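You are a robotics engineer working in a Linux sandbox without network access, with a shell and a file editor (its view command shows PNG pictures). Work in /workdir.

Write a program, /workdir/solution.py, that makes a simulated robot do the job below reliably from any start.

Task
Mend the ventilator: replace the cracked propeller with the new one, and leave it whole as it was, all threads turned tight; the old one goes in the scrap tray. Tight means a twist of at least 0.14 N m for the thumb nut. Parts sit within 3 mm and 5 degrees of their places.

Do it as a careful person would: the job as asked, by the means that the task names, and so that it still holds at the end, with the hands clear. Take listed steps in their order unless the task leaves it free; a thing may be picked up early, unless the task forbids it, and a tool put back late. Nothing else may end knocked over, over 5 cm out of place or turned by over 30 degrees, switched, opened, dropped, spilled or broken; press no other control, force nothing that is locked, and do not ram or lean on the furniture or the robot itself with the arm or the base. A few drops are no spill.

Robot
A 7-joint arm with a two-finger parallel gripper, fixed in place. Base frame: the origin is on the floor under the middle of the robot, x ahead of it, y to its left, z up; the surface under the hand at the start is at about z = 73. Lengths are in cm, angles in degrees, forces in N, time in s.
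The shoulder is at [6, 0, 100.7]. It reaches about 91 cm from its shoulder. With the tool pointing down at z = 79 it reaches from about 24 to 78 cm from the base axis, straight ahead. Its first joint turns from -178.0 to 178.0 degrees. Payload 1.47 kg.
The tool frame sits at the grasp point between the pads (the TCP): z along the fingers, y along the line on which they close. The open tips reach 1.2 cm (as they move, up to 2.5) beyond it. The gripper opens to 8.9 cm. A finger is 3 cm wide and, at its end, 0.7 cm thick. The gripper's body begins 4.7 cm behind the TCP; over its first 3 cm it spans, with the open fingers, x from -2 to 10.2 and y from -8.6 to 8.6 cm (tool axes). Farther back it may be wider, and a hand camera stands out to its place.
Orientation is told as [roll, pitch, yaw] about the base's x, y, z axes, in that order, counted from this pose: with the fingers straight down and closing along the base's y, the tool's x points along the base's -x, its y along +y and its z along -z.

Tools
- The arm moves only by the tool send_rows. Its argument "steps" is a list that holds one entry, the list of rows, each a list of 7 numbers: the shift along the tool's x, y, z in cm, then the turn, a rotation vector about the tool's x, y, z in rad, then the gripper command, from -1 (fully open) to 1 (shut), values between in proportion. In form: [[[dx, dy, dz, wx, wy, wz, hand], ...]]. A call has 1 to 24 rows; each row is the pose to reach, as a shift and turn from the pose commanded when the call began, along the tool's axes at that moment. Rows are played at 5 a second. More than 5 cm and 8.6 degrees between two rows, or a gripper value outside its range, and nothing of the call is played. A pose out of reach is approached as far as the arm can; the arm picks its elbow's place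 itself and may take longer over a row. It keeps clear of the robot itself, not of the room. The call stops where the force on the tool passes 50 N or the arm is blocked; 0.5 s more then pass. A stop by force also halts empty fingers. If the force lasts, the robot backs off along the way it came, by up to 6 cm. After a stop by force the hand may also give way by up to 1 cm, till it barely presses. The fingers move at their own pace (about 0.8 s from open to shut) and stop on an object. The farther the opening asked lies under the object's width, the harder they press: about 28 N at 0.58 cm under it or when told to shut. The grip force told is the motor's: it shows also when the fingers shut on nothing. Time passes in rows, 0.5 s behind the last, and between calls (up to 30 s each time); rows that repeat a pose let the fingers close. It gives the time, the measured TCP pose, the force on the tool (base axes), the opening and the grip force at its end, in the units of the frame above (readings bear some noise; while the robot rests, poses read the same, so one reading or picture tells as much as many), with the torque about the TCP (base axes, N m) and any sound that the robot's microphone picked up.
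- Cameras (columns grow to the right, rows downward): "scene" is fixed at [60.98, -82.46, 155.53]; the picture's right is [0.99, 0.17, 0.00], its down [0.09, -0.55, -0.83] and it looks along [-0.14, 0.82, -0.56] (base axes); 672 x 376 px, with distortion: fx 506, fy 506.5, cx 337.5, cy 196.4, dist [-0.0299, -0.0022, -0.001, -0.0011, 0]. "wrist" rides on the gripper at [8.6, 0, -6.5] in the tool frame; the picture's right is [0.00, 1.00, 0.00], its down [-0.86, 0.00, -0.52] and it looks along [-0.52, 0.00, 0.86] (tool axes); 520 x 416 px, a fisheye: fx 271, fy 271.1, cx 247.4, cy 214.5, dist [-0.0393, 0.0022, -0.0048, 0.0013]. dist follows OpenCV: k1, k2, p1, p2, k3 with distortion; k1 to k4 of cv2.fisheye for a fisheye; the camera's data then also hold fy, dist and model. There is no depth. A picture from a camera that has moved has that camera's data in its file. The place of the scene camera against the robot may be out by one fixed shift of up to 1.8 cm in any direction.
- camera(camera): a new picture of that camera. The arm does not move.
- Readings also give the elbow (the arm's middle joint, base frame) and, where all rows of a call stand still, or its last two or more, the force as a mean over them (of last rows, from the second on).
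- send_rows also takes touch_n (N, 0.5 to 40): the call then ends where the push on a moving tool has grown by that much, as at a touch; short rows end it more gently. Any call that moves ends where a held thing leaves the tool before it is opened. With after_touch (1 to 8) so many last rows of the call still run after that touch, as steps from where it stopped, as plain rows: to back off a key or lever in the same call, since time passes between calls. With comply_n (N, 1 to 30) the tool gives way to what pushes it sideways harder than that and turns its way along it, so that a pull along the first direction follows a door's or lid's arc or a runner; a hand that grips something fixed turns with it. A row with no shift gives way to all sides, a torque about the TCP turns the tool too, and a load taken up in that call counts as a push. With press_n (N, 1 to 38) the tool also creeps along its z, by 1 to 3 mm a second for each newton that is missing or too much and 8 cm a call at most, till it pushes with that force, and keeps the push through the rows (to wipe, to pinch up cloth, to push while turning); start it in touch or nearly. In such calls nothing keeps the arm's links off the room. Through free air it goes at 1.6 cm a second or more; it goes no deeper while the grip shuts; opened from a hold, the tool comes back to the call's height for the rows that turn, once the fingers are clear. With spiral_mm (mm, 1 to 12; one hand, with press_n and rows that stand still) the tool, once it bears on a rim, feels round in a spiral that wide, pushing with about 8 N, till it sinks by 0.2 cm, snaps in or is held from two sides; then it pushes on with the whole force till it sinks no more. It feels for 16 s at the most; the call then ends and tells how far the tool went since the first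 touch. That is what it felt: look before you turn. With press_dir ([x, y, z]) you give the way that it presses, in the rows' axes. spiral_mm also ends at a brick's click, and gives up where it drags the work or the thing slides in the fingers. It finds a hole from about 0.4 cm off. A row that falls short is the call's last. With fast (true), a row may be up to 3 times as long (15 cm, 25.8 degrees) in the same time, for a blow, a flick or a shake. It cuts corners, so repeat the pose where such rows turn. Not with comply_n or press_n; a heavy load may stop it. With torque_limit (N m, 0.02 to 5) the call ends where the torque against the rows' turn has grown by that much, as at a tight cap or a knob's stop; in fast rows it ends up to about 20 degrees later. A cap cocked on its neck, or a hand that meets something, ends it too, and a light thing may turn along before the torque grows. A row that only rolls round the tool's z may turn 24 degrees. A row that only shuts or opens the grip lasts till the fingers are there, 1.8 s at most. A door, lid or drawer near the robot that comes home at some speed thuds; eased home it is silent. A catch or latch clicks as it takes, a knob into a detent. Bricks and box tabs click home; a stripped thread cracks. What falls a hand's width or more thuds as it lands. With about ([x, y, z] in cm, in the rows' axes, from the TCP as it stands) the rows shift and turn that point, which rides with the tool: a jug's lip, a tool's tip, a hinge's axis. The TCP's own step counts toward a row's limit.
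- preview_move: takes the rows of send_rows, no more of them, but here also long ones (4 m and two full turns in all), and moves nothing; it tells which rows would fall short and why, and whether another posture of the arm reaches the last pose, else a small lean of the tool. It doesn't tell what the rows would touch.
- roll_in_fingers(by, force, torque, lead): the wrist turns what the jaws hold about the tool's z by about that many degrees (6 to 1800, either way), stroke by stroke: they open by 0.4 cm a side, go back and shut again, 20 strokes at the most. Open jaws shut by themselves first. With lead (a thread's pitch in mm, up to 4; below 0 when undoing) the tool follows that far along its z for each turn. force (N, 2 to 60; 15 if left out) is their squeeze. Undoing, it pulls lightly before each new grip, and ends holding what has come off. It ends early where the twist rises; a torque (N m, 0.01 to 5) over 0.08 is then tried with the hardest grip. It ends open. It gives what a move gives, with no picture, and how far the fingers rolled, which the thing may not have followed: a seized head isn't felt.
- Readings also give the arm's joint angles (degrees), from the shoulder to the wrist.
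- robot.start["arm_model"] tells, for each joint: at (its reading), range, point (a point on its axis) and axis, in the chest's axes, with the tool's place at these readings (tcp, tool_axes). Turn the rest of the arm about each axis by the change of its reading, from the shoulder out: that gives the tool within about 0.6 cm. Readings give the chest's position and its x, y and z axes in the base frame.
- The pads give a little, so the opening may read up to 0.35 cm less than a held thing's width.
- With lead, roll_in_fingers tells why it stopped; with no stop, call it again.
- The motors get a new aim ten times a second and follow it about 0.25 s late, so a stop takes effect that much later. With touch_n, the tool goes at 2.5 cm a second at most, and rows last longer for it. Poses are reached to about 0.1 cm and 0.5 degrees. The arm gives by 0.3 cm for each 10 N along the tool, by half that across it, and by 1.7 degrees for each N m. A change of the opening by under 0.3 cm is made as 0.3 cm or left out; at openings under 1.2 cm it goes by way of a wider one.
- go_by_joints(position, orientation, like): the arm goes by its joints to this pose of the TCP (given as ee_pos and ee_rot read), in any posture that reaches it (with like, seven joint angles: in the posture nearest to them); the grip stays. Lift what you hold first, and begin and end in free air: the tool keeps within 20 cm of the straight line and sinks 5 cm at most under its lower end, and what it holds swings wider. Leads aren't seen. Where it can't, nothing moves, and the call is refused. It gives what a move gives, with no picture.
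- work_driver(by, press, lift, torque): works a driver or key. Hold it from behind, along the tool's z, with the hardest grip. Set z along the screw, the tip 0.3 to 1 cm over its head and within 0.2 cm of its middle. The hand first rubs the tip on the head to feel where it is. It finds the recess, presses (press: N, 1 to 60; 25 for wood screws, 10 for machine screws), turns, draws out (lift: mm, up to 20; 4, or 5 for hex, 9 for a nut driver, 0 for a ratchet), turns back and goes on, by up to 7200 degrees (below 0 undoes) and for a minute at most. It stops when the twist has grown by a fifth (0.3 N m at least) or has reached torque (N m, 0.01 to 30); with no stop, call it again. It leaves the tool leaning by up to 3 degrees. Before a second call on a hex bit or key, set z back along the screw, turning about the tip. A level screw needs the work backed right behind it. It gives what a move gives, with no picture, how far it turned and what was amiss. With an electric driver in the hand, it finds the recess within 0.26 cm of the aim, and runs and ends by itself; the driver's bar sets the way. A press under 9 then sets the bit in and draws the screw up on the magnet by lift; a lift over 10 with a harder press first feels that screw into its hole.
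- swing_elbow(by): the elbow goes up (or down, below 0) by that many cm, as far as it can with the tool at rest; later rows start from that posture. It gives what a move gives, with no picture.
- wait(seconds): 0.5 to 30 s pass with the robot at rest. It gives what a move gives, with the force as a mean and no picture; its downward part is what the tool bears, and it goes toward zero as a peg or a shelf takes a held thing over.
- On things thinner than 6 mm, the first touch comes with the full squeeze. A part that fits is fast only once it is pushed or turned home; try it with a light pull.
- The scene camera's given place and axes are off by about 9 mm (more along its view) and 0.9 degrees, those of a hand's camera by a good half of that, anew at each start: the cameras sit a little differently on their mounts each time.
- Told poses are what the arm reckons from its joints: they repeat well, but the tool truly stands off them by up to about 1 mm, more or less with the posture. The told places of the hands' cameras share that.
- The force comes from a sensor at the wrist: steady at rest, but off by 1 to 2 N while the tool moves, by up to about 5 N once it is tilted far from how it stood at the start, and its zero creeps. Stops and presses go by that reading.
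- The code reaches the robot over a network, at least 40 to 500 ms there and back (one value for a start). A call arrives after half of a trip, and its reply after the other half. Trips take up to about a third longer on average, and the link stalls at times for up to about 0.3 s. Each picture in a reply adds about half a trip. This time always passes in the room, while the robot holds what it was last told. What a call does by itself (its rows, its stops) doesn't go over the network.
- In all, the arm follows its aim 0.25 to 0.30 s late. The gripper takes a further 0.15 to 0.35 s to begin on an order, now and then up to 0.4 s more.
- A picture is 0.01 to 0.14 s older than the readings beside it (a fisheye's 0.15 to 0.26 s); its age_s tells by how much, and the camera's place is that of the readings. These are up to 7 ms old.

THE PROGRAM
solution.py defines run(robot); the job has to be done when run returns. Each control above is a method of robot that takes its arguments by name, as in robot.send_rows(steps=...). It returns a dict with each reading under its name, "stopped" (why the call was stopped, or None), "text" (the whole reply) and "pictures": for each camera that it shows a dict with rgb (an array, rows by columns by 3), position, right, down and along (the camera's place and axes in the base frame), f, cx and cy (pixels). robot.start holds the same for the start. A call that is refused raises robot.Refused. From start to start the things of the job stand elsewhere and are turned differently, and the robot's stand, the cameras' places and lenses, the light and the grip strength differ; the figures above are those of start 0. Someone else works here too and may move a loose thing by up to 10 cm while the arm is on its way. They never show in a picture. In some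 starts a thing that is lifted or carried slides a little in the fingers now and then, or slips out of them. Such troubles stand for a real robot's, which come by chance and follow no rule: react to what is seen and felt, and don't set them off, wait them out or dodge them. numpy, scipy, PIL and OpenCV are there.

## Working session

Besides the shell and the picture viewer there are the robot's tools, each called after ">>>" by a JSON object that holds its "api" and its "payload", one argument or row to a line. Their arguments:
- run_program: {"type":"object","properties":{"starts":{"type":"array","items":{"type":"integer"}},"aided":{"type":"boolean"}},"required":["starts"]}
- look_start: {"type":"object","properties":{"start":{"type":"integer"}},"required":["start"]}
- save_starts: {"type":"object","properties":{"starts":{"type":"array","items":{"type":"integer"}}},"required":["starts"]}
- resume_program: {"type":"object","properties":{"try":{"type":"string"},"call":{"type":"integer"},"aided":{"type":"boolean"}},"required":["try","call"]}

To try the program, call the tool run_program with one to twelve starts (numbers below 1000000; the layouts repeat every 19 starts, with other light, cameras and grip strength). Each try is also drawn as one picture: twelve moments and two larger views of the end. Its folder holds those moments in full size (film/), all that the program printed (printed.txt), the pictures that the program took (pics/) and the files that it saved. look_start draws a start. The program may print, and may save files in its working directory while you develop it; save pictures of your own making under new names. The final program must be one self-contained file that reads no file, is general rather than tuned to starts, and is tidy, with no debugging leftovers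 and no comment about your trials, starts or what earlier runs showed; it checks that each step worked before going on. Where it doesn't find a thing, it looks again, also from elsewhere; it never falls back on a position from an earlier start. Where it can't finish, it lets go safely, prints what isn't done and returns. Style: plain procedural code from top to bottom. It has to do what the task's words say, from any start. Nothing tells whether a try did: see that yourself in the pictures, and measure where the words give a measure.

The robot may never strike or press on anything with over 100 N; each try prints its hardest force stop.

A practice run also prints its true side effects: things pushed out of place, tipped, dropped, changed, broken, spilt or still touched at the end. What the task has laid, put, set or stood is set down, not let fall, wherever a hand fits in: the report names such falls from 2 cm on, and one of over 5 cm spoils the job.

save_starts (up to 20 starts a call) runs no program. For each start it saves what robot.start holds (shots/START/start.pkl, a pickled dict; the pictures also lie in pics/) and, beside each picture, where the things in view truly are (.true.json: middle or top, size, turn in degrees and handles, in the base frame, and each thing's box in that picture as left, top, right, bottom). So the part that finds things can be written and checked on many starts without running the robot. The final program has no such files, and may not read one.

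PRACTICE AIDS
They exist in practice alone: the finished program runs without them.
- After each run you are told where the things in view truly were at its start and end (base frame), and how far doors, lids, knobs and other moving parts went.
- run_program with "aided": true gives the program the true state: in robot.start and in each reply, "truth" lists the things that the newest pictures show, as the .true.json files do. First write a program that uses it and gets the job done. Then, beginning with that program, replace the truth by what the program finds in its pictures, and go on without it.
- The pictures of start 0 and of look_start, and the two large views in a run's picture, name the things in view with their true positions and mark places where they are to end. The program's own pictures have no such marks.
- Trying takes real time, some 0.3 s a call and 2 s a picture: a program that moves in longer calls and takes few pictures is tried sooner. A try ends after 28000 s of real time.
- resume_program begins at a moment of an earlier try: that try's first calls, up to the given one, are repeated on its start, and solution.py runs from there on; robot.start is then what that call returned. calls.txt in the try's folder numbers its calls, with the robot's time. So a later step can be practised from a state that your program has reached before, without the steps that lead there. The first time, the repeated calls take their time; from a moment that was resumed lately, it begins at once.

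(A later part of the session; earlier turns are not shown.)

```bash
cd /workdir; ls; ls src dev runs | head -100; wc -l src/*.py solution.py; cat dev/build.sh; cat dev/hook.py
```

```text
dev
pics
runs
shots
solution.py
src
start0
dev:
a1.py
base.py
build.sh
data.py
e1.py
e2.py
e3.py
e4.py
e5.py
e6.py
e7.py
e8.py
e9.py
geo.py
hook.py
m14.pkl
maps.py
mont.py
mounts.pkl
pr.sh
sol.py
t1.py
t2.py
t3.py
t4.py
t5.py
t6.py
t7.py
t8.py
t9.py
u1.py
u2.py
u3.py
u4.py
u5.py
vis.py

runs:
002_start0
003_start0
004_start0
005_start0
006_start0
007_start0
008_start0
009_start0
010_start0
011_start0
012_start0
012_start1
012_start2
012_start3
012_start4
012_start5
012_start6
012_start7
012_start8
012_start9
013_start10
013_start11
013_start12
013_start13
013_start14
013_start15
013_start16
013_start17
013_start18
014_start1
014_start10
014_start12
014_start16
014_start17
014_start3
014_start5
014_start7

src:
1_head.py
2_vision.py
3_motion.py
4_job.py
  103 src/1_head.py
  279 src/2_vision.py
  101 src/3_motion.py
  502 src/4_job.py
 1021 solution.py
 2006 total
cd /workdir; cat src/1_head.py src/2_vision.py src/3_motion.py src/4_job.py > dev/sol.py
cp dev/sol.py solution.py; [ "$1" = hook ] && cat dev/hook.py >> solution.py; python3 -m pyflakes dev/sol.py 2>/dev/null; python3 -c "import ast;ast.parse(open('/workdir/solution.py').read())"; wc -l solution.py


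# ---- development hook ----
import pickle as _pickle, inspect as _inspect
_real_run = run
class _Spy:
    def __init__(self, robot):
        self._r = robot; self.start = robot.start; self.Refused = robot.Refused; self.log = []; self.n = 0
        self.f = open("trace.txt", "w"); self.last = robot.start; self.truth = robot.start.get("truth")
    def __getattr__(self, name):
        def call(**kw):
            self.n += 1
            if self.n > 900: raise SystemExit('call budget')
            where = "/".join(f.function for f in _inspect.stack(0)[1:8][::-1] if f.function not in ("run", "<module>", "call", "send") and "solution" in f.filename)
            try: r = getattr(self._r, name)(**kw)
            except self._r.Refused as e:
                self.f.write(f"{self.n} {where} {name} REFUSED {e}\n"); self.f.flush(); raise
            if "ee_pos" in r:
                self.last = r
                a = {k: v for k, v in kw.items() if k != "steps"}
                if "steps" in kw: a["n"] = len(kw["steps"][0]); a["d"] = np.round(kw["steps"][0][-1][:3], 2).tolist()
                extra = [l for l in r["text"].split("\n") if not l.startswith(("time", "ee_", "contact_f", "ft_t", "finger_g", "grip_f", "joint", "elbow", "chest", "mean f"))]
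                self.f.write(f"{self.n} t{r['time']} {where} {name if name != 'send_rows' else ''} {a} -> {r['ee_pos']} {r['ee_rot']} F{r.get('mean force', r['contact_force'])} T{r['ft_torque']} g{r['finger_gap']} j7={r['joint angles'][6]} {' | '.join(extra)[:200]}\n")
            elif name == "camera":
                self.truth = r.get("truth")
                self.log.append(dict(n=self.n, tag=where, pos=self.last["ee_pos"], rot=self.last["ee_rot"], gap=self.last["finger_gap"], truth=self.truth, joints=self.last["joint angles"]))
                t = "; ".join(f"{t['name'].split()[0]} {t.get('centre')} {t['yaw']} {t.get('tilt')}" for t in (self.truth or []) if t["name"] != "scrap")
                self.f.write(f"{self.n} {where} CAM {t}\n")
                _pickle.dump(self.log, open("log.pkl", "wb"))
            self.f.flush()
            return r
        return call
def run(robot):
    spy = _Spy(robot)
    try: _real_run(spy)
    finally: spy.f.close()
```

```bash
cd /workdir; cat src/1_head.py src/2_vision.py
```

```text
"""Mend the ventilator: guard off, thumb nut off, cracked propeller into the scrap tray,
new propeller on, thumb nut on and tight, guard snapped back on.

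Lengths are in cm and angles in degrees. A part's place is the middle of its top.
"""
import cv2
import numpy as np
from scipy.optimize import least_squares, minimize
from scipy.spatial.transform import Rotation

TABLE = 73.0
TRAVEL = TABLE + 21.0       # height of the TCP at which a held part clears the ventilator
RIM = TABLE + 13.3          # top of the housing
SHAFT_TIP = TABLE + 13.25
HOUSING_RADIUS = 10.8       # with its pivots
TRAY_FLOOR = TABLE + 0.4
TRAY_SIDE = 18.8
PITCH = 0.125               # of the nut's thread
THREAD_TURNS = 6
TIGHT = 0.22                # N m

# Outlines are arcs about an upright axis: radius, depth under the top, and first and last
# angle counted from the side that faces the camera.
HOUSING = [(8.38, 0.25, 0, 360), (8.41, 5.0, 60, 300)]
GUARD = [(8.33, 3.55, 0, 360), (9.27, 3.42, 0, 360), (2.1, 0.08, 0, 360)]
NUT = [(1.46, 0.56, 70, 290)]
NUT_HELD = [(1.35, 0.29, 110, 250), (1.31, 2.26, -55, 55)]
HUB = [(2.12, 0.06, 0, 360), (0.42, 0.05, 0, 360)]
HUB_HELD = HUB + [(2.09, 3.3, -30, 30)]

# width: between the pads; grip: how far the TCP stands over the top; seat: top when fitted.
PROPELLER = dict(width=4.1, opening=5.6, height=3.2, radius=7.7, grip=1.1, seat=TABLE + 12.0,
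                 outline=HUB, held_outline=HUB_HELD)
PARTS = {
    "guard": dict(width=4.32, opening=6.5, height=4.42, radius=9.3, grip=0.8, seat=TABLE + 16.72,
                  outline=GUARD, held_outline=GUARD),
    "nut": dict(width=2.96, opening=4.8, height=2.1, radius=1.5, grip=0.85, seat=TABLE + 14.1,
                outline=NUT, held_outline=NUT_HELD),
    "cracked propeller": PROPELLER,
    "new propeller": PROPELLER,
}

UP = np.array([0.0, 0.0, 1.0])
POINTING_DOWN = np.diag([-1.0, 1.0, -1.0])

arm = {}        # the robot, its last reading and what it holds
eye = {}        # the hand camera's mounting error and white balance
where = {}      # the last seen place of each thing
heading = {}    # how each part is turned about the vertical
table_map = {}  # the bare part of the table


class Trouble(Exception):
    """The job cannot go on."""


class Slipped(Exception):
    """The held part has left the fingers."""


# ---------------------------------------------------------------- geometry

def unit(angle):
    return np.array([np.cos(np.radians(angle)), np.sin(np.radians(angle))])


def distance(a, b):
    """Level distance."""
    return np.linalg.norm(np.asarray(a)[..., :2] - np.asarray(b)[..., :2], axis=-1)


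def at(place, z):
    return np.array([place[0], place[1], z], float)


def wrapped(angle, period=360):
    return (angle + period / 2) % period - period / 2


def bearing(place):
    x, y = np.asarray(place)[:2] - arm["shoulder"][:2]
    return np.degrees(np.arctan2(y, x))


def polar(angle, radius, z):
    return at(arm["shoulder"][:2] + radius * unit(angle), z)


def reach(z):
    """How far from the shoulder's axis the TCP gets at this height, pointing down."""
    return 7.0 + np.sqrt(64.3 ** 2 - (z + 24.7 - arm["shoulder"][2]) ** 2)


def towards(place, z, short=0.0):
    """The point over a place, or as near to it as the arm reaches."""
    return polar(bearing(place), min(distance(place, arm["shoulder"]), reach(z) - 0.3) - short, z)


def attitude(yaw, lean=0.0):
    """The tool's axes; a lean swings the fingers about their closing line, to the camera's side."""
    return Rotation.from_euler("ZY", [yaw, lean], degrees=True).as_matrix() @ POINTING_DOWN


# ---------------------------------------------------------------- pictures

def camera_of(picture, mount):
    """A picture's lens and pose, corrected by a shift and a turn of the camera on its mount."""
    axes = np.array([picture["right"], picture["down"], picture["along"]], float)
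    view = {key: picture[key] for key in ("f", "fy", "cx", "cy", "dist", "model")}
    view["position"] = np.asarray(picture["position"]) + mount[:3] @ axes
    view["axes"] = Rotation.from_rotvec(mount[3:]).as_matrix() @ axes
    return view


def white_of(picture):
    """The colour of the picture's pale surfaces."""
    colours = picture["rgb"][::3, ::3].reshape(-1, 3).astype(np.float32)
    light = colours.sum(1)
    return np.median(colours[light >= np.percentile(light, 60)], 0) + 1


def view_of(picture, mount, white):
    """The camera with its image, in which pale surfaces are about 1, and the image's slopes."""
    view = camera_of(picture, mount)
    image = picture["rgb"].astype(np.float32) / (white * white_of(picture).mean() / white.mean())
    soft = cv2.GaussianBlur(np.sqrt(image + 0.01), (0, 0), 0.8)
    view.update(picture=picture, image=image,
                slopes=(cv2.Sobel(soft, -1, 1, 0) / 8, cv2.Sobel(soft, -1, 0, 1) / 8))
    return view


def project(view, points):
    x, y, z = np.moveaxis((np.asarray(points, float) - view["position"]) @ view["axes"].T, -1, 0)
    k = view["dist"]
    if view["model"] == "fisheye":
        r = np.hypot(x, y) + 1e-12
        t = np.minimum(np.arctan2(r, z), 1.4)
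        scale = t * np.polyval([k[3], k[2], k[1], k[0], 1], t * t) / r
    else:
        z = np.maximum(z, 1e-3)
        scale = np.polyval([k[4], k[1], k[0], 1], np.minimum((x * x + y * y) / (z * z), 2)) / z
    return np.stack([x * scale * view["f"] + view["cx"], y * scale * view["fy"] + view["cy"]], -1)


def sample(image, pixels):
    pixels = pixels.astype(np.float32)
    return cv2.remap(image, pixels[..., 0], pixels[..., 1], cv2.INTER_LINEAR)


def grid(centre, half, cell):
    steps = np.arange(-round(half / cell), round(half / cell) + 1) * cell
    return np.stack(np.meshgrid(centre[0] + steps, centre[1] + steps), -1)


def from_above(view, cells, z, image=None):
    """The image redrawn on a level grid at height z."""
    points = np.dstack([cells, np.full(cells.shape[:2], z)])
    return sample(view["image"] if image is None else image, project(view, points))


def band(outer, cell, inner=-1.0):
    """An averaging kernel: a disc, or a ring."""
    radius = np.linalg.norm(grid([0, 0], outer + cell, cell), axis=2)
    kernel = ((radius <= outer) & (radius > inner)).astype(np.float32)
    return kernel / kernel.sum()


def filtered(image, kernel):
    return cv2.filter2D(image.astype(np.float32), -1, kernel, borderType=cv2.BORDER_CONSTANT)


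def peak(score):
    return np.unravel_index(score.argmax(), score.shape)


def is_blue(image):
    return image[..., 2] - image[..., 0] > 0.16 * (image[..., 2] + image[..., 0]) + 0.02


def is_red(image):
    return (image[..., 0] - image[..., 1] > 0.25 * (image[..., 0] + image[..., 1]) + 0.03) & (image[..., 0] > 0.1)


def ring_scores(view, outline, guess, half, cell):
    """For a grid of places, how well edges follow the outline's circles there (up to 1)."""
    cells = grid(guess, half, cell)
    size, total = len(cells), 0.0
    for radius, depth, _, _ in outline:
        pad = int(radius / cell) + 2
        top = from_above(view, grid(guess, (size // 2 + pad) * cell, cell), guess[2] - depth)
        top = cv2.GaussianBlur(np.log(top + 0.05), (0, 0), 0.8)
        gx, gy = cv2.Sobel(top, -1, 1, 0) / 8, cv2.Sobel(top, -1, 0, 1) / 8
        strength = (gx * gx + gy * gy).sum(2) + 0.03 ** 2
        straight, diagonal = (gx * gx - gy * gy).sum(2) / strength, 2 * (gx * gy).sum(2) / strength
        for angle in range(0, 360, 5):
            column, row = pad + np.round(radius * unit(angle) / cell).astype(int)
            window = np.s_[row:row + size, column:column + size]
            total = total + straight[window] * unit(2 * angle)[0] + diagonal[window] * unit(2 * angle)[1]
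    return cells, total / (72 * len(outline)) * (distance(cells, guess) <= half)


def edge_support(view, outline, tops, axes):
    """For each pose of an outline, how strongly the image's edges run along it."""
    sight = view["position"] - tops
    near = sight - axes * (sight * axes).sum(1, keepdims=True)
    near /= np.linalg.norm(near, axis=1, keepdims=True)
    side, total = np.cross(axes, near), 0.0
    for radius, depth, first, last in outline:
        cos, sin = unit(np.linspace(first, last, 60))[..., None]
        pixels = project(view, (tops - depth * axes)[:, None] + radius * (cos * near[:, None] + sin * side[:, None]))
        way = np.gradient(pixels, axis=1)
        way /= np.linalg.norm(way, axis=2, keepdims=True) + 1e-9
        gx, gy = (sample(slope, pixels) for slope in view["slopes"])
        across = np.linalg.norm(gx * way[..., 1:] - gy * way[..., :1], axis=2)
        along = np.linalg.norm(gx * way[..., :1] + gy * way[..., 1:], axis=2)
        total = total + (np.sqrt(across + 0.002) - np.sqrt(along + 0.002)).mean(1)
    return total / len(outline)


def climb(score, start):
    """The nearest maximum of a score."""
    simplex = start + np.vstack([np.zeros(len(start)), 0.08 * np.eye(len(start))])
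    options = dict(initial_simplex=simplex, xatol=0.005, fatol=1e-4)
    return minimize(lambda q: -score(q), start, method="Nelder-Mead", options=options).x


def find_round(view, outline, guess, half, least, cell=0.15, allowed=None):
    """The place of an upright round thing whose top is at the guess's height, or None."""
    cells, score = ring_scores(view, outline, guess, half, cell)
    if allowed is not None:
        score *= allowed(cells)
    if score.max() < least:
        return None
    fit = climb(lambda q: edge_support(view, outline, at(q, guess[2])[None], UP[None])[0], cells[peak(score)])
    return at(fit, guess[2])


def blade_wave(mask, cell):
    """For each cell, the four-fold pattern of a mask round it; its phase is the blades' heading."""
    ring = band(6.8, cell, 3.8)
    x, y = np.moveaxis(grid([0, 0], 6.8 + cell, cell), -1, 0)
    wave = ring * np.exp(4j * np.arctan2(y, x))
    return filtered(mask, wave.real) + 1j * filtered(mask, wave.imag)


def find_blue_blades(view, guess, half):
    """The rough place of the new propeller and its blades' heading, or None."""
    cell = 0.25
    cells = grid(guess, half + 10, cell)
    blue = is_blue(from_above(view, cells, guess[2] - 1.5))
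    wave = blade_wave(blue, cell)
    filled = np.minimum(filtered(blue, band(2.6, cell)), 1.5 * filtered(blue, band(7.0, cell, 2.6)))
    score = (filled + np.abs(wave) - 3 * filtered(blue, band(10, cell, 8.5))) * (distance(cells, guess) <= half)
    if score.max() < 0.75:
        return None
    return at(cells[peak(score)], guess[2]), np.degrees(np.angle(wave[peak(score)])) / 4


def tan_blades_heading(view, hub):
    cell = 0.25
    top = from_above(view, grid(hub, 8, cell), hub[2] - 1.5)
    wave = blade_wave((top[..., 0] - top[..., 2]) / (top[..., 0] + top[..., 2] + 0.02), cell)
    return np.degrees(np.angle(wave[len(wave) // 2, len(wave) // 2])) / 4


def find_bore(view, guess):
    """The middle of the dark hole in a propeller's hub, or None."""
    cell = 0.05
    cells = grid(guess, 3.2, cell)
    light = from_above(view, cells, guess[2])[..., 1:].mean(2)
    around = cv2.erode(cv2.GaussianBlur(light, (0, 0), 2), (band(0.95, cell, 0.7) > 0).astype(np.uint8))
    score = (around - filtered(light, band(0.28, cell))) / (around + 0.05) * (distance(cells, guess) < 2)
    if score.max() < 0.3:
        return None
    middle = cells[peak(score)]
    for _ in range(3):
        cells = grid(middle, 0.7, 0.025)
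        light = from_above(view, cells, guess[2])[..., 1:].mean(2)
        radius = distance(cells, middle)
        plane, rim = np.dstack([cells - middle, np.ones_like(radius)]), (radius > 0.55) & (radius < 0.7)
        shade = 1 - light / (plane @ np.linalg.lstsq(plane[rim], light[rim], rcond=None)[0])
        weight = np.clip((shade / np.percentile(shade[radius < 0.3], 20) - 0.3) / 0.4, 0, 1) * (radius < 0.62)
        if not weight.sum() > 0:
            return None
        middle = (cells * weight[..., None]).sum((0, 1)) / weight.sum()
    return at(middle, guess[2])


def find_tray(view, guess, half, slack=1.0):
    """The middle of the red square tray, or None."""
    cells = grid(guess, half + 14, 0.2)
    red = is_red(from_above(view, cells, TABLE + 2.5)).astype(np.uint8)
    count, labels = cv2.connectedComponents(cv2.morphologyEx(red, cv2.MORPH_OPEN, np.ones((3, 3), np.uint8)))
    if count < 2:
        return None
    largest = 1 + np.bincount(labels.ravel())[1:].argmax()
    middle, sides, _ = cv2.minAreaRect(cells[labels == largest].astype(np.float32))
    return at(middle, TRAY_FLOOR) if np.abs(np.array(sides) - TRAY_SIDE).max() < slack else None


def find_nut(view, guess, half):
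    """The black cap of the nut. On the table it counts only where the table was bare before."""
    cell = 0.1

    def allowed(cells):
        light = from_above(view, cells, guess[2] - 0.5).mean(2)
        dark = filtered(light, band(1.2, cell)) < 0.65 * filtered(light, band(2.4, cell, 1.8))
        return dark & ((guess[2] > RIM) | (room_at(cells) > 0))

    return find_round(view, NUT, guess, half + 2.5, 0.6, cell, allowed)


def find_part(view, name, guess, half):
    """A resting part near the guess and at its height, or None."""
    if name == "guard":
        return find_round(view, GUARD, guess, half, 0.42)
    if name == "nut":
        return find_nut(view, guess, half)
    if name == "cracked propeller":
        return find_round(view, HUB[:1], guess, half, 0.48, 0.08)
    blades = find_blue_blades(view, guess, half)
    if blades is None:
        return None
    heading[name] = blades[1]
    return find_round(view, HUB if guess[2] < TABLE + 5 else HUB[:1], blades[0], 2.0, 0.4, 0.07)


def solve_mount(sights, bore):
    """The camera's mounting error that explains sights of one point, and the worst miss in pixels."""
    def misses(q):
        point = at(q[6:], bore[2])
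        seen = [(project(camera_of(picture, q[:6]), point) - pixel) / 0.25 for picture, pixel in sights]
        return np.concatenate(seen + [q[:3] / 0.4, q[3:6] / 0.006])

    fit = least_squares(misses, np.append(np.zeros(6), bore[:2]), x_scale=[1, 1, 1, 0.02, 0.02, 0.02, 1, 1])
    return fit.x[:6], np.abs(fit.fun[:-6]).max() * 0.25


def held_pose(view, name):
    """How the part sits in the fingers: its top in the tool's axes, and its tilt about the closing line."""
    part = PARTS[name]
    view = dict(view, position=(view["position"] - arm["p"]) @ arm["R"], axes=view["axes"] @ arm["R"])

    def score(poses):
        tilt = np.radians(10 * poses[:, 3])
        axes = -np.column_stack([np.sin(tilt), 0 * tilt, np.cos(tilt)])
        unusual = ((poses - [0, 0, part["grip"], 0]) ** 2).sum(1)
        return edge_support(view, part["held_outline"], poses[:, :3], axes) - 0.01 * unusual

    tilts = [0.0] if name == "nut" else np.linspace(-0.9, 0.9, 13)
    choices = np.meshgrid(np.linspace(-1, 1, 26), [-0.06, 0.06], part["grip"] + np.linspace(-0.8, 0.8, 21), tilts)
    poses = np.stack(choices, -1).reshape(-1, 4)
    free = 3 if name == "nut" else 4
    best = climb(lambda q: score(np.append(q, 0)[None, :4])[0], poses[score(poses).argmax(), :free])
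    return best[:3], 10 * np.append(best, 0)[3]


def map_table(views):
    """Chart the plain, pale surface round the new propeller, with each cell's distance from its border."""
    cell = 0.4
    cells = grid(polar(bearing(where["housing"]), 40, TABLE), 64, cell)
    round_propeller = np.abs(distance(cells, where["new propeller"]) - 11) < 2
    votes = np.zeros(cells.shape[:2])
    for view in views:
        soft = cv2.GaussianBlur(view["image"], (0, 0), 1.2)
        light = np.log(soft.mean(2) + 0.02)
        edge = np.hypot(cv2.Sobel(light, -1, 1, 0), cv2.Sobel(light, -1, 0, 1)) / 8
        plain = (edge < 0.025) & (np.ptp(soft, axis=2) < 0.2 * soft.max(2)) & (soft.mean(2) > 0.3)
        plain = from_above(view, cells, TABLE, cv2.erode(plain.astype(np.float32), np.ones((3, 3)))) > 0.5
        plain = cv2.morphologyEx(plain.astype(np.uint8), cv2.MORPH_OPEN, (band(1.5, cell) > 0).astype(np.uint8))
        labels = cv2.connectedComponents(plain, connectivity=4)[1]
        touching = labels[round_propeller & (plain > 0)]
        if touching.size:
            votes += labels == np.bincount(touching).argmax()
    bare = np.pad(votes >= 2, 1).astype(np.uint8)
    table_map.update(cells=cells, cell=cell, room=cv2.distanceTransform(bare, cv2.DIST_L2, 5)[1:-1, 1:-1] * cell)


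def room_at(cells):
    return sample(table_map["room"], (cells - table_map["cells"][0, 0]) / table_map["cell"])
```

```bash
cd /workdir; cat src/3_motion.py src/4_job.py
```

```text
# ---------------------------------------------------------------- motion

def note(reply):
    """Take in a reading. The last joint tells which full turn the yaw is in."""
    arm["reply"] = reply
    arm["p"] = np.array(reply["ee_pos"], float)
    arm["R"] = Rotation.from_euler("xyz", reply["ee_rot"], degrees=True).as_matrix() @ POINTING_DOWN
    expected = bearing(arm["p"]) - 180 - reply["joint angles"][6]
    arm["yaw"] = expected + wrapped(np.degrees(np.arctan2(-arm["R"][0, 1], arm["R"][1, 1])) - expected)
    arm["lean"] = np.degrees(np.arcsin(arm["R"][2, 0]))
    if arm["holds"] and not gripping(arm["holds"]):
        raise Slipped
    return reply


def gripping(name):
    return abs(arm["reply"]["finger_gap"] - PARTS[name]["width"]) < 0.45


def send(rows, **options):
    steps = [[[*map(float, row), arm["hand"]] for row in rows]]
    return note(arm["robot"].send_rows(steps=steps, **options))


def stay(rows, **options):
    return send([np.zeros(6)] * rows, **options)


def set_fingers(gap):
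    arm["hand"] = float(np.clip(1 - 2 * gap / 8.9, -1, 1))
    if gap > 0:
        arm["holds"] = None
    stay(1)


def move(point, yaw=None, lean=0.0, step=4.0, within=0.4, touch=None):
    """Go straight to a pose. With touch, end at a push of so many newtons and tell whether there was one."""
    yaw = arm["yaw"] if yaw is None else yaw
    options = {"touch_n": touch} if touch else {}
    arrivals = 0
    for _ in range(8):
        share = min(1, 160 / max(abs(yaw - arm["yaw"]), 1), 22 * step / max(np.linalg.norm(point - arm["p"]), 1e-6))
        shift = share * (point - arm["p"]) @ arm["R"]
        turn = Rotation.from_matrix(arm["R"].T @ attitude(arm["yaw"] + share * (yaw - arm["yaw"]), lean)).as_rotvec()
        count = max(1, int(np.ceil(max(np.linalg.norm(shift) / step, np.degrees(np.linalg.norm(turn)) / 8.2))))
        rows = [np.append(shift, turn) * min(k / count, 1) for k in range(1, count + 2)]
        stopped = send(rows, **options)["stopped"]
        if stopped and touch:
            return True
        if stopped:
            raise Trouble("the arm was stopped: " + stopped)
        arrivals += share == 1
        askew = np.degrees(Rotation.from_matrix(arm["R"].T @ attitude(yaw, lean)).magnitude())
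        if arrivals and (touch or arrivals == 3 or np.linalg.norm(point - arm["p"]) < within and askew < 0.5 + 3 * within):
            break
    if np.linalg.norm(point - arm["p"]) > 2:
        raise Trouble("the arm does not get where it has to")
    return False


def rise(lean=0.0):
    """Up to the travel height: straight up as far as the arm reaches, then drawing in."""
    if arm["p"][2] < TRAVEL - 0.6:
        if distance(arm["p"], towards(arm["p"], TRAVEL)) > 1:
            move(arm["p"] + 3 * UP if arm["lean"] > 5 else towards(arm["p"], arm["p"][2] + 3), lean=arm["lean"], step=1.5)
        move(towards(arm["p"], TRAVEL), lean=lean, step=2.5)


def travel(place, yaw, lean=0.0, z=TRAVEL):
    rise(lean)
    move(towards(place, z), yaw, lean, step=3.0 if arm["holds"] else 4.5)


def look():
    picture = arm["robot"].camera(camera="wrist")["pictures"]["wrist"]
    if "white" not in eye:
        eye["white"] = white_of(picture)
    return view_of(picture, eye["mount"], eye["white"])


def clear_yaw(name, place, wanted, period=5):
    """Of the yaws that differ from the wanted one by whole periods, the nearest that the wrist
    allows and that keeps the hand off the housing and the fingers off the other parts."""
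    yaws = wanted + period * np.arange(-720 // period, 720 // period)
    yaws = yaws[np.abs(yaws - bearing(place) + 180) <= 162]

    def clearance(yaw):
        hand = place + np.array([(11, 0, 0), (9, 3, 0), (9, -3, 0), (0, 8.6, 0), (0, -8.6, 0), (-7, 0, 0)]) @ attitude(yaw).T
        fingers = place + np.array([(x, y, 0) for x in (-1.5, 1.5) for y in (-4, 4)]) @ attitude(yaw).T
        gaps = [distance(fingers, where[other]).min() - PARTS[other]["radius"] for other in PARTS if other != name]
        return min(distance(hand, where["housing"]).min() - HOUSING_RADIUS, 2, *gaps)

    if on_ventilator(place):
        return min(yaws, key=lambda yaw: abs(yaw - bearing(place) + 90))
    return max(yaws, key=lambda yaw: 100 * clearance(yaw) - abs(yaw - bearing(place) + 60))


def on_ventilator(place):
    return distance(place, where["housing"]) < HOUSING_RADIUS


# ---------------------------------------------------------------- finding things

def survey():
    """Find the ventilator, the new propeller and the tray from high up; gives the views taken."""
    scene = arm["robot"].start["pictures"]["scene"]
    scene = view_of(scene, np.zeros(6), white_of(scene))
    ahead = polar(bearing(arm["p"]), 20, TABLE + PROPELLER["height"])
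    blades, tray = find_blue_blades(scene, ahead, 80), find_tray(scene, ahead, 70, slack=6)
    hints = [bearing(place) for place in (blades and blades[0], tray) if place is not None]
    visited, views = [], []
    for angle in [hint + np.clip(np.mean(hints) - hint, -10, 10) for hint in hints] + [20, 55, -15, 85]:
        if any(abs(angle - other) < 15 for other in visited):
            continue
        point = polar(angle, 44, TABLE + 39)
        if not visited:
            unfold(point, angle - 20)
        move(point, angle - 20)
        visited.append(angle)
        views.append(look())
        blades = find_blue_blades(views[-1], at(point, TABLE + PROPELLER["height"]), 48)
        sights = {"new propeller": blades and blades[0], "tray": find_tray(views[-1], point, 45, slack=2),
                  "guard": find_round(views[-1], GUARD, at(point, PARTS["guard"]["seat"]), 40, 0.55, 0.25)}
        where.update({name: place for name, place in sights.items() if place is not None and name not in where})
        if len(where) == len(sights):
            where["housing"] = at(where["guard"], RIM)
            for name in ("nut", "cracked propeller"):
                where[name] = at(where["guard"], PARTS[name]["seat"])
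            return views
    raise Trouble("the ventilator, the new propeller and the tray were not all found")


def unfold(point, yaw):
    """Bring the elbow up over the line to the work, where the arm is free to turn either way."""
    move(at(arm["p"], max(arm["p"][2], point[2] - 2)), within=3)
    try:
        note(arm["robot"].go_by_joints(position=point.tolist(), orientation=[0, 0, float(yaw)],
                                       like=[float(bearing(point)), -5, 0, 95, 0, 90, -160]))
    except arm["robot"].Refused:
        pass


def calibrate():
    """Find how the hand camera sits on its mount, from the new propeller's bore seen from all
    sides; gives the pictures taken."""
    name = "new propeller"
    stations = [(-20, 0, 0), (-20, -10, 0), (-110, -10, 0), (-200, -10, 0), (-290, -10, 0), (-290, 0, 0),
                (-290, 0, 13), (-200, 0, 10), (-110, 0, 13), (-20, 0, 13)]
    for _ in range(3):
        travel(where[name], bearing(where[name]) - 20)
        locate(name)
        sights = []
        for turn, height, short in stations:
            shy = max(0, distance(where[name], arm["shoulder"]) - reach(TRAVEL))
            move(towards(where[name], TRAVEL + height, max(short - shy / 2, 0)), bearing(where[name]) + turn)
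            view = look()
            blades = find_blue_blades(view, where[name], 4)
            bore = find_bore(view, blades[0] if blades else where[name])
            if bore is not None:
                sights.append((view["picture"], project(view, bore)))
        if len(sights) >= len(stations) - 2:
            mount, miss = solve_mount(sights, where[name])
            if miss < 1.5:
                eye["mount"] = mount
                return [picture for picture, _ in sights]
    raise Trouble("the hand camera could not be calibrated")


def search(what, finder):
    """Look for a thing round its last place, then from other sides and from higher up, and end over it."""
    for turn, height in ((None, 0), (-20, 0), (-200, 0), (-20, 10), (-110, 10), (-200, 16), (-20, 18)):
        yaw = arm["yaw"] if turn is None else bearing(where[what]) + turn
        if turn is not None:
            travel(where[what], yaw, z=TRAVEL + height)
        for _ in range(3):
            place = finder(look(), 12 + height)
            if place is None:
                break
            where[what] = place
            if np.linalg.norm(towards(place, TRAVEL) - arm["p"]) < 2:
                return place
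            travel(place, yaw)
    raise Trouble(f"the {what} is not to be found")


def locate_housing():
    """The axis of the open housing, seen with an empty hand."""
    place = search("housing", lambda view, half: find_round(view, HOUSING, where["housing"], half, 0.42))
    for name in PARTS:
        if where[name][2] > TABLE + 8:
            where[name] = at(place, where[name][2])
    return place


def locate(name):
    """The part's place, on the ventilator or on the table."""
    part = PARTS[name]

    def finder(view, half):
        guesses = [(at(where[name], TABLE + part["height"]), half)]
        if on_ventilator(where[name]):
            guesses.insert(0, (at(where["housing"], part["seat"]), half if name == "guard" else 1.5))
        for guess, radius in guesses:
            place = find_part(view, name, guess, radius)
            if place is not None and (guess[2] > TABLE + 8 or not on_ventilator(place)):
                return place
        return None

    return search(name, finder)


def free_spot(name, avoid):
    """The place on the bare table, near the robot and in easy reach, that has the most room for a part."""
    cells, radius = table_map["cells"], PARTS[name]["radius"]
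    span = distance(cells, arm["shoulder"])
    margins = [table_map["room"] - max(radius, 4), distance(cells, where["housing"]) - 21,
               distance(cells, where["tray"]) - radius - 12, reach(TRAVEL) + 0.5 - span, span - 32]
    margins += [distance(cells, where[other]) - max(radius, 4) - PARTS[other]["radius"] - 1
                for other in PARTS if other != name]
    margins += [distance(cells, place) - 8 for place in avoid]
    margin = np.minimum.reduce(margins)
    if margin.max() < -1.5:
        raise Trouble(f"there is no room to put the {name} down")
    return cells[peak(np.minimum(margin, 2.5) - 0.02 * span)]


# ---------------------------------------------------------------- taking and putting down

def approach(name):
    """Bring the open fingers round a part, looking again on the way down in case it is moved.
    A part beyond the upright hand's reach is approached with a lean."""
    part = PARTS[name]
    set_fingers(part["opening"])
    for _ in range(6):
        travel(where[name], grip_yaw(name))
        if name != "guard" and on_ventilator(where[name]):
            locate_housing()
        place = locate(name)
        if on_ventilator(place) and name == "guard":
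            where["housing"] = at(place, RIM)
        elif on_ventilator(place):
            place = where[name] = at(where["housing"], place[2])
        z = place[2] + part["grip"]
        beyond = 0 if on_ventilator(place) else distance(place, arm["shoulder"]) - reach(z + 3)
        yaw, lean = (bearing(place) - 180, np.clip(6 + 2 * beyond, 10, 28)) if beyond > 0 else (grip_yaw(name), 0)
        z += 1.4 * np.sin(np.radians(lean)) * (name != "nut") / 2
        travel(place, yaw)
        for height in (7, 2.8, 0):
            if height == 7 and on_ventilator(place):
                continue
            point = at(place, z + height) if lean or height < 7 else towards(place, z + height)
            if height == 0 and move(point, yaw, lean, step=0.5, touch=3) and arm["p"][2] > z + 0.35:
                break
            if height:
                move(point, yaw, lean, step=3, within=0.1 if height < 7 else 0.4)
            seen = place if on_ventilator(place) else find_part(look(), name, place, 11 if height else 2)
            if seen is None or distance(seen, place) > 0.9:
                where[name] = place if seen is None else seen
                break
            if height == 7:
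                place = where[name] = seen
        else:
            return
        move(arm["p"] + 2 * UP, lean=lean, step=1)
    raise Trouble(f"the fingers do not get round the {name}")


def grip_yaw(name):
    """Propellers are taken with a gap between two blades towards the camera."""
    if name in ("guard", "nut") or name not in heading:
        return clear_yaw(name, where[name], 0)
    return clear_yaw(name, where[name], heading[name] + 45, 90)


def take(name):
    """Take a part off the table or the ventilator and lift it to the travel height."""
    approach(name)
    fitted, lean = on_ventilator(where[name]), arm["lean"] * (arm["lean"] > 5)
    if fitted and name == "nut":
        unscrew()
    set_fingers(0)
    arm.update(holds=name, held_heading=heading.get(name, 0) - arm["yaw"], held_lean=lean)
    note(arm["reply"])
    if fitted and name == "guard":
        pull_guard_off()
    height = 5 if fitted and "propeller" in name else 1.5
    for _ in range(3):
        top = at(arm["p"], where[name][2] + PARTS[name]["grip"] + height)
        if not move(top, lean=lean, step=0.5, touch=6):
            rise(lean)
            return
        stay(4, comply_n=1.5)
    raise Trouble(f"the {name} does not come free")


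def pull_guard_off():
    """Pull a little harder at a time till the guard pops off, but do not carry the ventilator with it."""
    start, rest = arm["p"].copy(), arm["reply"]["contact_force"][2]
    for _ in range(20):
        pull = rest - send([[0, 0, -0.15, 0, 0, 0]])["contact_force"][2]
        if arm["p"][2] > start[2] + 0.5:
            if pull < 6:
                return
            break
    move(start - 0.3 * UP, step=0.2, touch=12)
    raise Trouble("the guard does not come off")


def roll(degrees, torque, height):
    """Turn the nut in the fingers from a level pose on the shaft; gives why it stopped and how far it went."""
    move(at(where["housing"], PARTS["nut"]["seat"] + PARTS["nut"]["grip"] + height), step=0.3, within=0.1)
    lead = 10 * PITCH * np.sign(degrees)
    reply = note(arm["robot"].roll_in_fingers(by=degrees, force=25, lead=float(lead), torque=torque))
    arm["hand"] = 1.0 if gripping("nut") else 1 - 2 * reply["finger_gap"] / 8.9
    return reply["stopped"] or "", abs(reply.get("fingers rolled", 0)) / 360


def unscrew():
    turns = 0.0
    for _ in range(7):
        stopped, turned = roll(-720, 0.45, PITCH * min(turns, THREAD_TURNS))
        turns += turned
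        if "come off" in stopped or turns > THREAD_TURNS + 2:
            return


def set_down(spot, floor):
    """Lower the held part till it stands on the floor, and let go. Tells whether it got there."""
    name, lean = arm["holds"], arm["held_lean"]
    part = PARTS[name]
    yaw = bearing(spot) - 180 if lean else clear_yaw(name, at(spot, floor), 0)
    z = floor + part["height"] + part["grip"]
    travel(spot, yaw, lean)
    move(at(spot, z + 4.5), yaw, lean, step=3)
    for _ in range(3):
        if not move(at(spot, z + 1.2), yaw, lean, step=0.5, touch=2.5):
            break
    for _ in range(3):
        move(at(spot, z - 1.2), yaw, lean, step=0.2, touch=2.5)
        if arm["p"][2] < z + 1.0:
            where[name], heading[name] = at(spot, floor + part["height"]), arm["yaw"] + arm["held_heading"]
            let_go(name)
            return True
    rise(lean)
    return False


def let_go(name):
    set_fingers(PARTS[name]["opening"])
    move(arm["p"] + 2.5 * UP, lean=arm["lean"], step=1)
    rise()


def park():
    """Stand the held part on a free spot of the table."""
    tried = []
    for _ in range(4):
        tried.append(free_spot(arm["holds"], tried))
        if set_down(tried[-1], TABLE):
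            return True
    raise Trouble(f"the {arm['holds']} could not be put down")


def handle(name, put):
    """Take a part and put it where it belongs. Begins anew if it slips or had to be stood down on the way."""
    for _ in range(7):
        try:
            take(name)
            if arm["held_lean"] and put is not park:
                park()
            elif put():
                return
            elif arm["holds"]:
                park()
        except Slipped:
            where[name] = at(arm["p"], where[name][2] if distance(arm["p"], where[name]) < 3 else TABLE)
            print(f"The {name} is not in the fingers; looking for it.")
            let_go(name)
    raise Trouble(f"the {name} could not be put in its place")


# ---------------------------------------------------------------- the steps of the job

def scrap():
    """Lay the held propeller in the tray."""
    travel(where["tray"], clear_yaw(arm["holds"], where["tray"], 0))
    tray = find_tray(look(), where["tray"], 12)
    where["tray"] = where["tray"] if tray is None else tray
    if not set_down(where["tray"], TRAY_FLOOR):
        locate_tray()
        return set_down(where["tray"], TRAY_FLOOR)
    return True


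def locate_tray():
    travel(where["tray"], bearing(where["tray"]) - 60)
    search("tray", lambda view, half: find_tray(view, where["tray"], half))


def line_up(yaw, foot):
    """Hold the part upright on the ventilator's axis with its foot at this height. Gives its yaw, its lean
    and the way from its foot to the TCP, or None if it sits too badly in the fingers."""
    name = arm["holds"]
    part = PARTS[name]
    travel(where["housing"], yaw)
    top, tilt = held_pose(look(), name)
    for _ in range(4):
        if abs(tilt) > 7 or abs(top[0]) > 0.8:
            return None
        lean = -tilt * (abs(tilt) > 1.5)
        offset = part["height"] * UP - attitude(yaw, lean) @ top
        move(at(where["housing"], foot) + offset, yaw, lean, step=1.5, within=0.08)
        before, (top, tilt) = top, held_pose(look(), name)
        if np.linalg.norm(top - before) < 0.15:
            return yaw, lean, offset
    return None


def lower_on(pose, foot, step):
    """Lower the lined-up part till it touches; gives the height of its foot."""
    yaw, lean, offset = pose
    move(at(where["housing"], foot) + offset, yaw, lean, step=step, touch=2.5)
    return arm["p"][2] - offset[2]


def ease_off():
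    for _ in range(3):
        if np.linalg.norm(stay(8, press_n=1, comply_n=2)["contact_force"]) < 3:
            break


def fit_propeller():
    name = "new propeller"
    seat = PROPELLER["seat"] - PROPELLER["height"]
    yaw = clear_yaw(name, where["housing"], heading["fitted blades"] - arm["held_heading"], 90)
    for _ in range(3):
        pose = line_up(yaw, SHAFT_TIP + 1.0)
        if pose is None:
            return False
        foot = lower_on(pose, seat - 0.6, 0.25)
        if foot > SHAFT_TIP - 0.5:
            stay(5, press_n=8, spiral_mm=5)
        for _ in range(4):
            if arm["p"][2] - pose[2][2] < SHAFT_TIP - 0.5:
                stay(10, press_n=6, comply_n=2)
            if arm["p"][2] - pose[2][2] < seat + 0.35:
                ease_off()
                where[name] = at(where["housing"], PROPELLER["seat"])
                let_go(name)
                locate_housing()
                return on_ventilator(locate(name))
        move(at(arm["p"], SHAFT_TIP + 1.0 + pose[2][2]), lean=pose[1], step=0.5)
    return False


def fit_nut():
    part = PARTS["nut"]
    thread_start = part["seat"] - part["height"] + PITCH * THREAD_TURNS
    for _ in range(3):
        pose = line_up(bearing(where["housing"]) - 30, SHAFT_TIP + 1.0)
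        if pose is None:
            return False
        if lower_on(pose, thread_start - 0.6, 0.2) > thread_start + 0.3:
            stay(5, press_n=6, spiral_mm=3)
        else:
            stay(5, press_n=4, comply_n=2)
        if abs(arm["p"][2] - pose[2][2] - thread_start) < 0.4:
            ease_off()
            where["nut"] = at(where["housing"], part["seat"])
            set_fingers(4.4)
            tight = screw_on()
            let_go("nut")
            locate_housing()
            return on_ventilator(locate("nut")) and tight
        move(at(arm["p"], SHAFT_TIP + 1.0 + pose[2][2]), step=0.5)
    return False


def screw_on():
    """Run the nut down its thread and draw it tight. Tells whether it is both down and tight."""
    turns = 0.0
    for _ in range(7):
        stopped, turned = roll(720, 0.25, PITCH * max(THREAD_TURNS - turns, 0))
        turns += turned
        if "twist" in stopped:
            break
    if not THREAD_TURNS - 1 < turns < THREAD_TURNS + 6:
        return False
    yaw = bearing(arm["p"]) + np.clip(arm["yaw"] - bearing(arm["p"]), -300, -40)
    move(at(where["housing"], PARTS["nut"]["seat"] + PARTS["nut"]["grip"]), yaw, step=0.3, within=0.1)
    rest = arm["reply"]["ft_torque"][2]
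    set_fingers(0)
    for _ in range(30):
        if send([[0, 0, 0, 0, 0, np.radians(0.5)]] * 2)["ft_torque"][2] - rest >= TIGHT:
            return gripping("nut")
    return False


def fit_guard():
    part = PARTS["guard"]
    seat = part["seat"] - part["height"]
    yaw = clear_yaw("guard", where["housing"], -arm["held_heading"], 180)
    for _ in range(3):
        pose = line_up(yaw, RIM + 1.0)
        if pose is None:
            return False
        lower_on(pose, seat - 0.8, 0.2)
        snapped = False
        for force in (8, 16, 24, 30, 34, 38, 38):
            snapped = "snap" in stay(8, press_n=force, comply_n=3).get("heard", "")
            if snapped or arm["p"][2] - pose[2][2] > seat + 0.8:
                break
        ease_off()
        if snapped or holds_fast():
            where["guard"] = at(where["housing"], part["seat"])
            let_go("guard")
            return distance(locate("guard"), where["housing"]) < 1
        move(at(arm["p"], RIM + 1.0 + pose[2][2]), lean=pose[1], step=0.5)
    return False


def holds_fast():
    """Try the gripped guard with a light pull."""
    rest, start = arm["reply"]["contact_force"][2], arm["p"][2]
    for _ in range(10):
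        if rest - send([[0, 0, -0.08, 0, 0, 0]])["contact_force"][2] > 4:
            ease_off()
            return True
        if arm["p"][2] > start + 0.3:
            break
    return False


def prepare():
    views = survey()
    pictures = calibrate()
    locate("new propeller")
    map_table([view_of(picture, eye["mount"], eye["white"]) for picture in pictures + [view["picture"] for view in views]])


def remove_guard():
    handle("guard", park)


def remove_nut():
    handle("nut", park)


def scrap_cracked_propeller():
    name = "cracked propeller"
    locate_tray()
    travel(where["housing"], bearing(where["housing"]) - 90)
    locate_housing()
    heading[name] = heading["fitted blades"] = tan_blades_heading(look(), where[name])
    handle(name, scrap)
    travel(where["housing"], bearing(where["housing"]) - 90)
    locate_housing()


def put_new_propeller_on():
    handle("new propeller", fit_propeller)


def put_nut_on():
    handle("nut", fit_nut)


def put_guard_on():
    handle("guard", fit_guard)


def withdraw():
    """Stand down whatever is still held and take the hand clear of everything."""
    try:
        if arm["holds"] and on_ventilator(arm["p"]) and arm["p"][2] < where[arm["holds"]][2] + 2 < TRAVEL > TABLE + 8:
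            let_go(arm["holds"])
        if arm["holds"]:
            park()
        rise()
        move(polar(bearing(arm["p"]), 42, TABLE + 36), bearing(arm["p"]) - 90)
    except (Trouble, Slipped, arm["robot"].Refused) as reason:
        print("The hand could not be taken clear:", reason)


def run(robot):
    for state in (arm, eye, where, heading, table_map):
        state.clear()
    arm.update(robot=robot, hand=-1.0, holds=None,
               shoulder=np.add(robot.start["chest position"], robot.start["arm_model"]["point"][1]))
    eye["mount"] = np.zeros(6)
    note(robot.start)
    steps = [("find the parts", prepare), ("take the guard off", remove_guard), ("take the nut off", remove_nut),
             ("scrap the cracked propeller", scrap_cracked_propeller), ("fit the new propeller", put_new_propeller_on),
             ("screw the nut on tight", put_nut_on), ("snap the guard on", put_guard_on)]
    for number, (_, step) in enumerate(steps):
        try:
            step()
        except (Trouble, robot.Refused) as reason:
            print(f"Stopped: {reason}. Not done:", ", ".join(title for title, _ in steps[number:]))
            break
    else:
        print("The ventilator is mended.")
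    withdraw()
```

>>> {"api": "run_program", "payload": {
  "starts": [0,3],
  "aided": true
}}

```text
start 0: the program ran to its end; ended at 696 s after 202 calls; force stops 0; side effects: none; picture: runs/015_start0/film.png
truly, at the start (base frame, cm): ventilator middle [51.2, 29.4, 79.6], turned -76.0 degrees; new propeller middle [70.1, 5.3, 74.6], turned 91.0 degrees; thumb nut middle [51.2, 29.4, 86.1], turned -76.0 degrees; wire guard middle [51.2, 29.4, 87.5], turned -76.0 degrees; cracked propeller middle [51.2, 29.4, 83.4], turned -76.0 degrees; scrap top [28.0, 53.3, 73.4], turned -55.0 degrees
truly, at the end (base frame, cm): ventilator middle [51.2, 29.4, 79.6], turned -76.0 degrees; new propeller middle [51.2, 29.3, 83.4], turned 98.0 degrees; thumb nut middle [51.2, 29.4, 86.1], turned -13.0 degrees; wire guard middle [51.2, 29.4, 87.5], turned -76.0 degrees; cracked propeller middle [27.9, 53.3, 75.0], turned -45.0 degrees; scrap top [28.0, 53.3, 73.4], turned -55.0 degrees
The ventilator is mended.

start 3: the program ran to its end; ended at 641 s after 197 calls; force stops 0; side effects: none; picture: runs/015_start3/film.png
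truly, at the start (base frame, cm): ventilator middle [53.8, 32.5, 79.6], turned -40.0 degrees; new propeller middle [66.9, 12.0, 74.6], turned 20.0 degrees; thumb nut middle [53.8, 32.5, 86.1], turned -40.0 degrees; wire guard middle [53.8, 32.5, 87.5], turned -40.0 degrees; cracked propeller middle [53.8, 32.5, 83.4], turned -40.0 degrees; scrap top [32.5, 49.3, 73.4], turned -12.0 degrees
truly, at the end (base frame, cm): ventilator middle [53.8, 32.5, 79.6], turned -40.0 degrees; new propeller middle [53.8, 32.5, 83.4], turned -45.0 degrees; thumb nut middle [53.8, 32.5, 86.1], turned -162.0 degrees; wire guard middle [53.8, 32.5, 87.5], turned -40.0 degrees; cracked propeller middle [32.7, 49.4, 75.0], turned 35.0 degrees; scrap top [32.5, 49.3, 73.4], turned -12.0 degrees; scrap tray middle [32.5, 49.3, 74.2], turned -12.0 degrees
The ventilator is mended.
```

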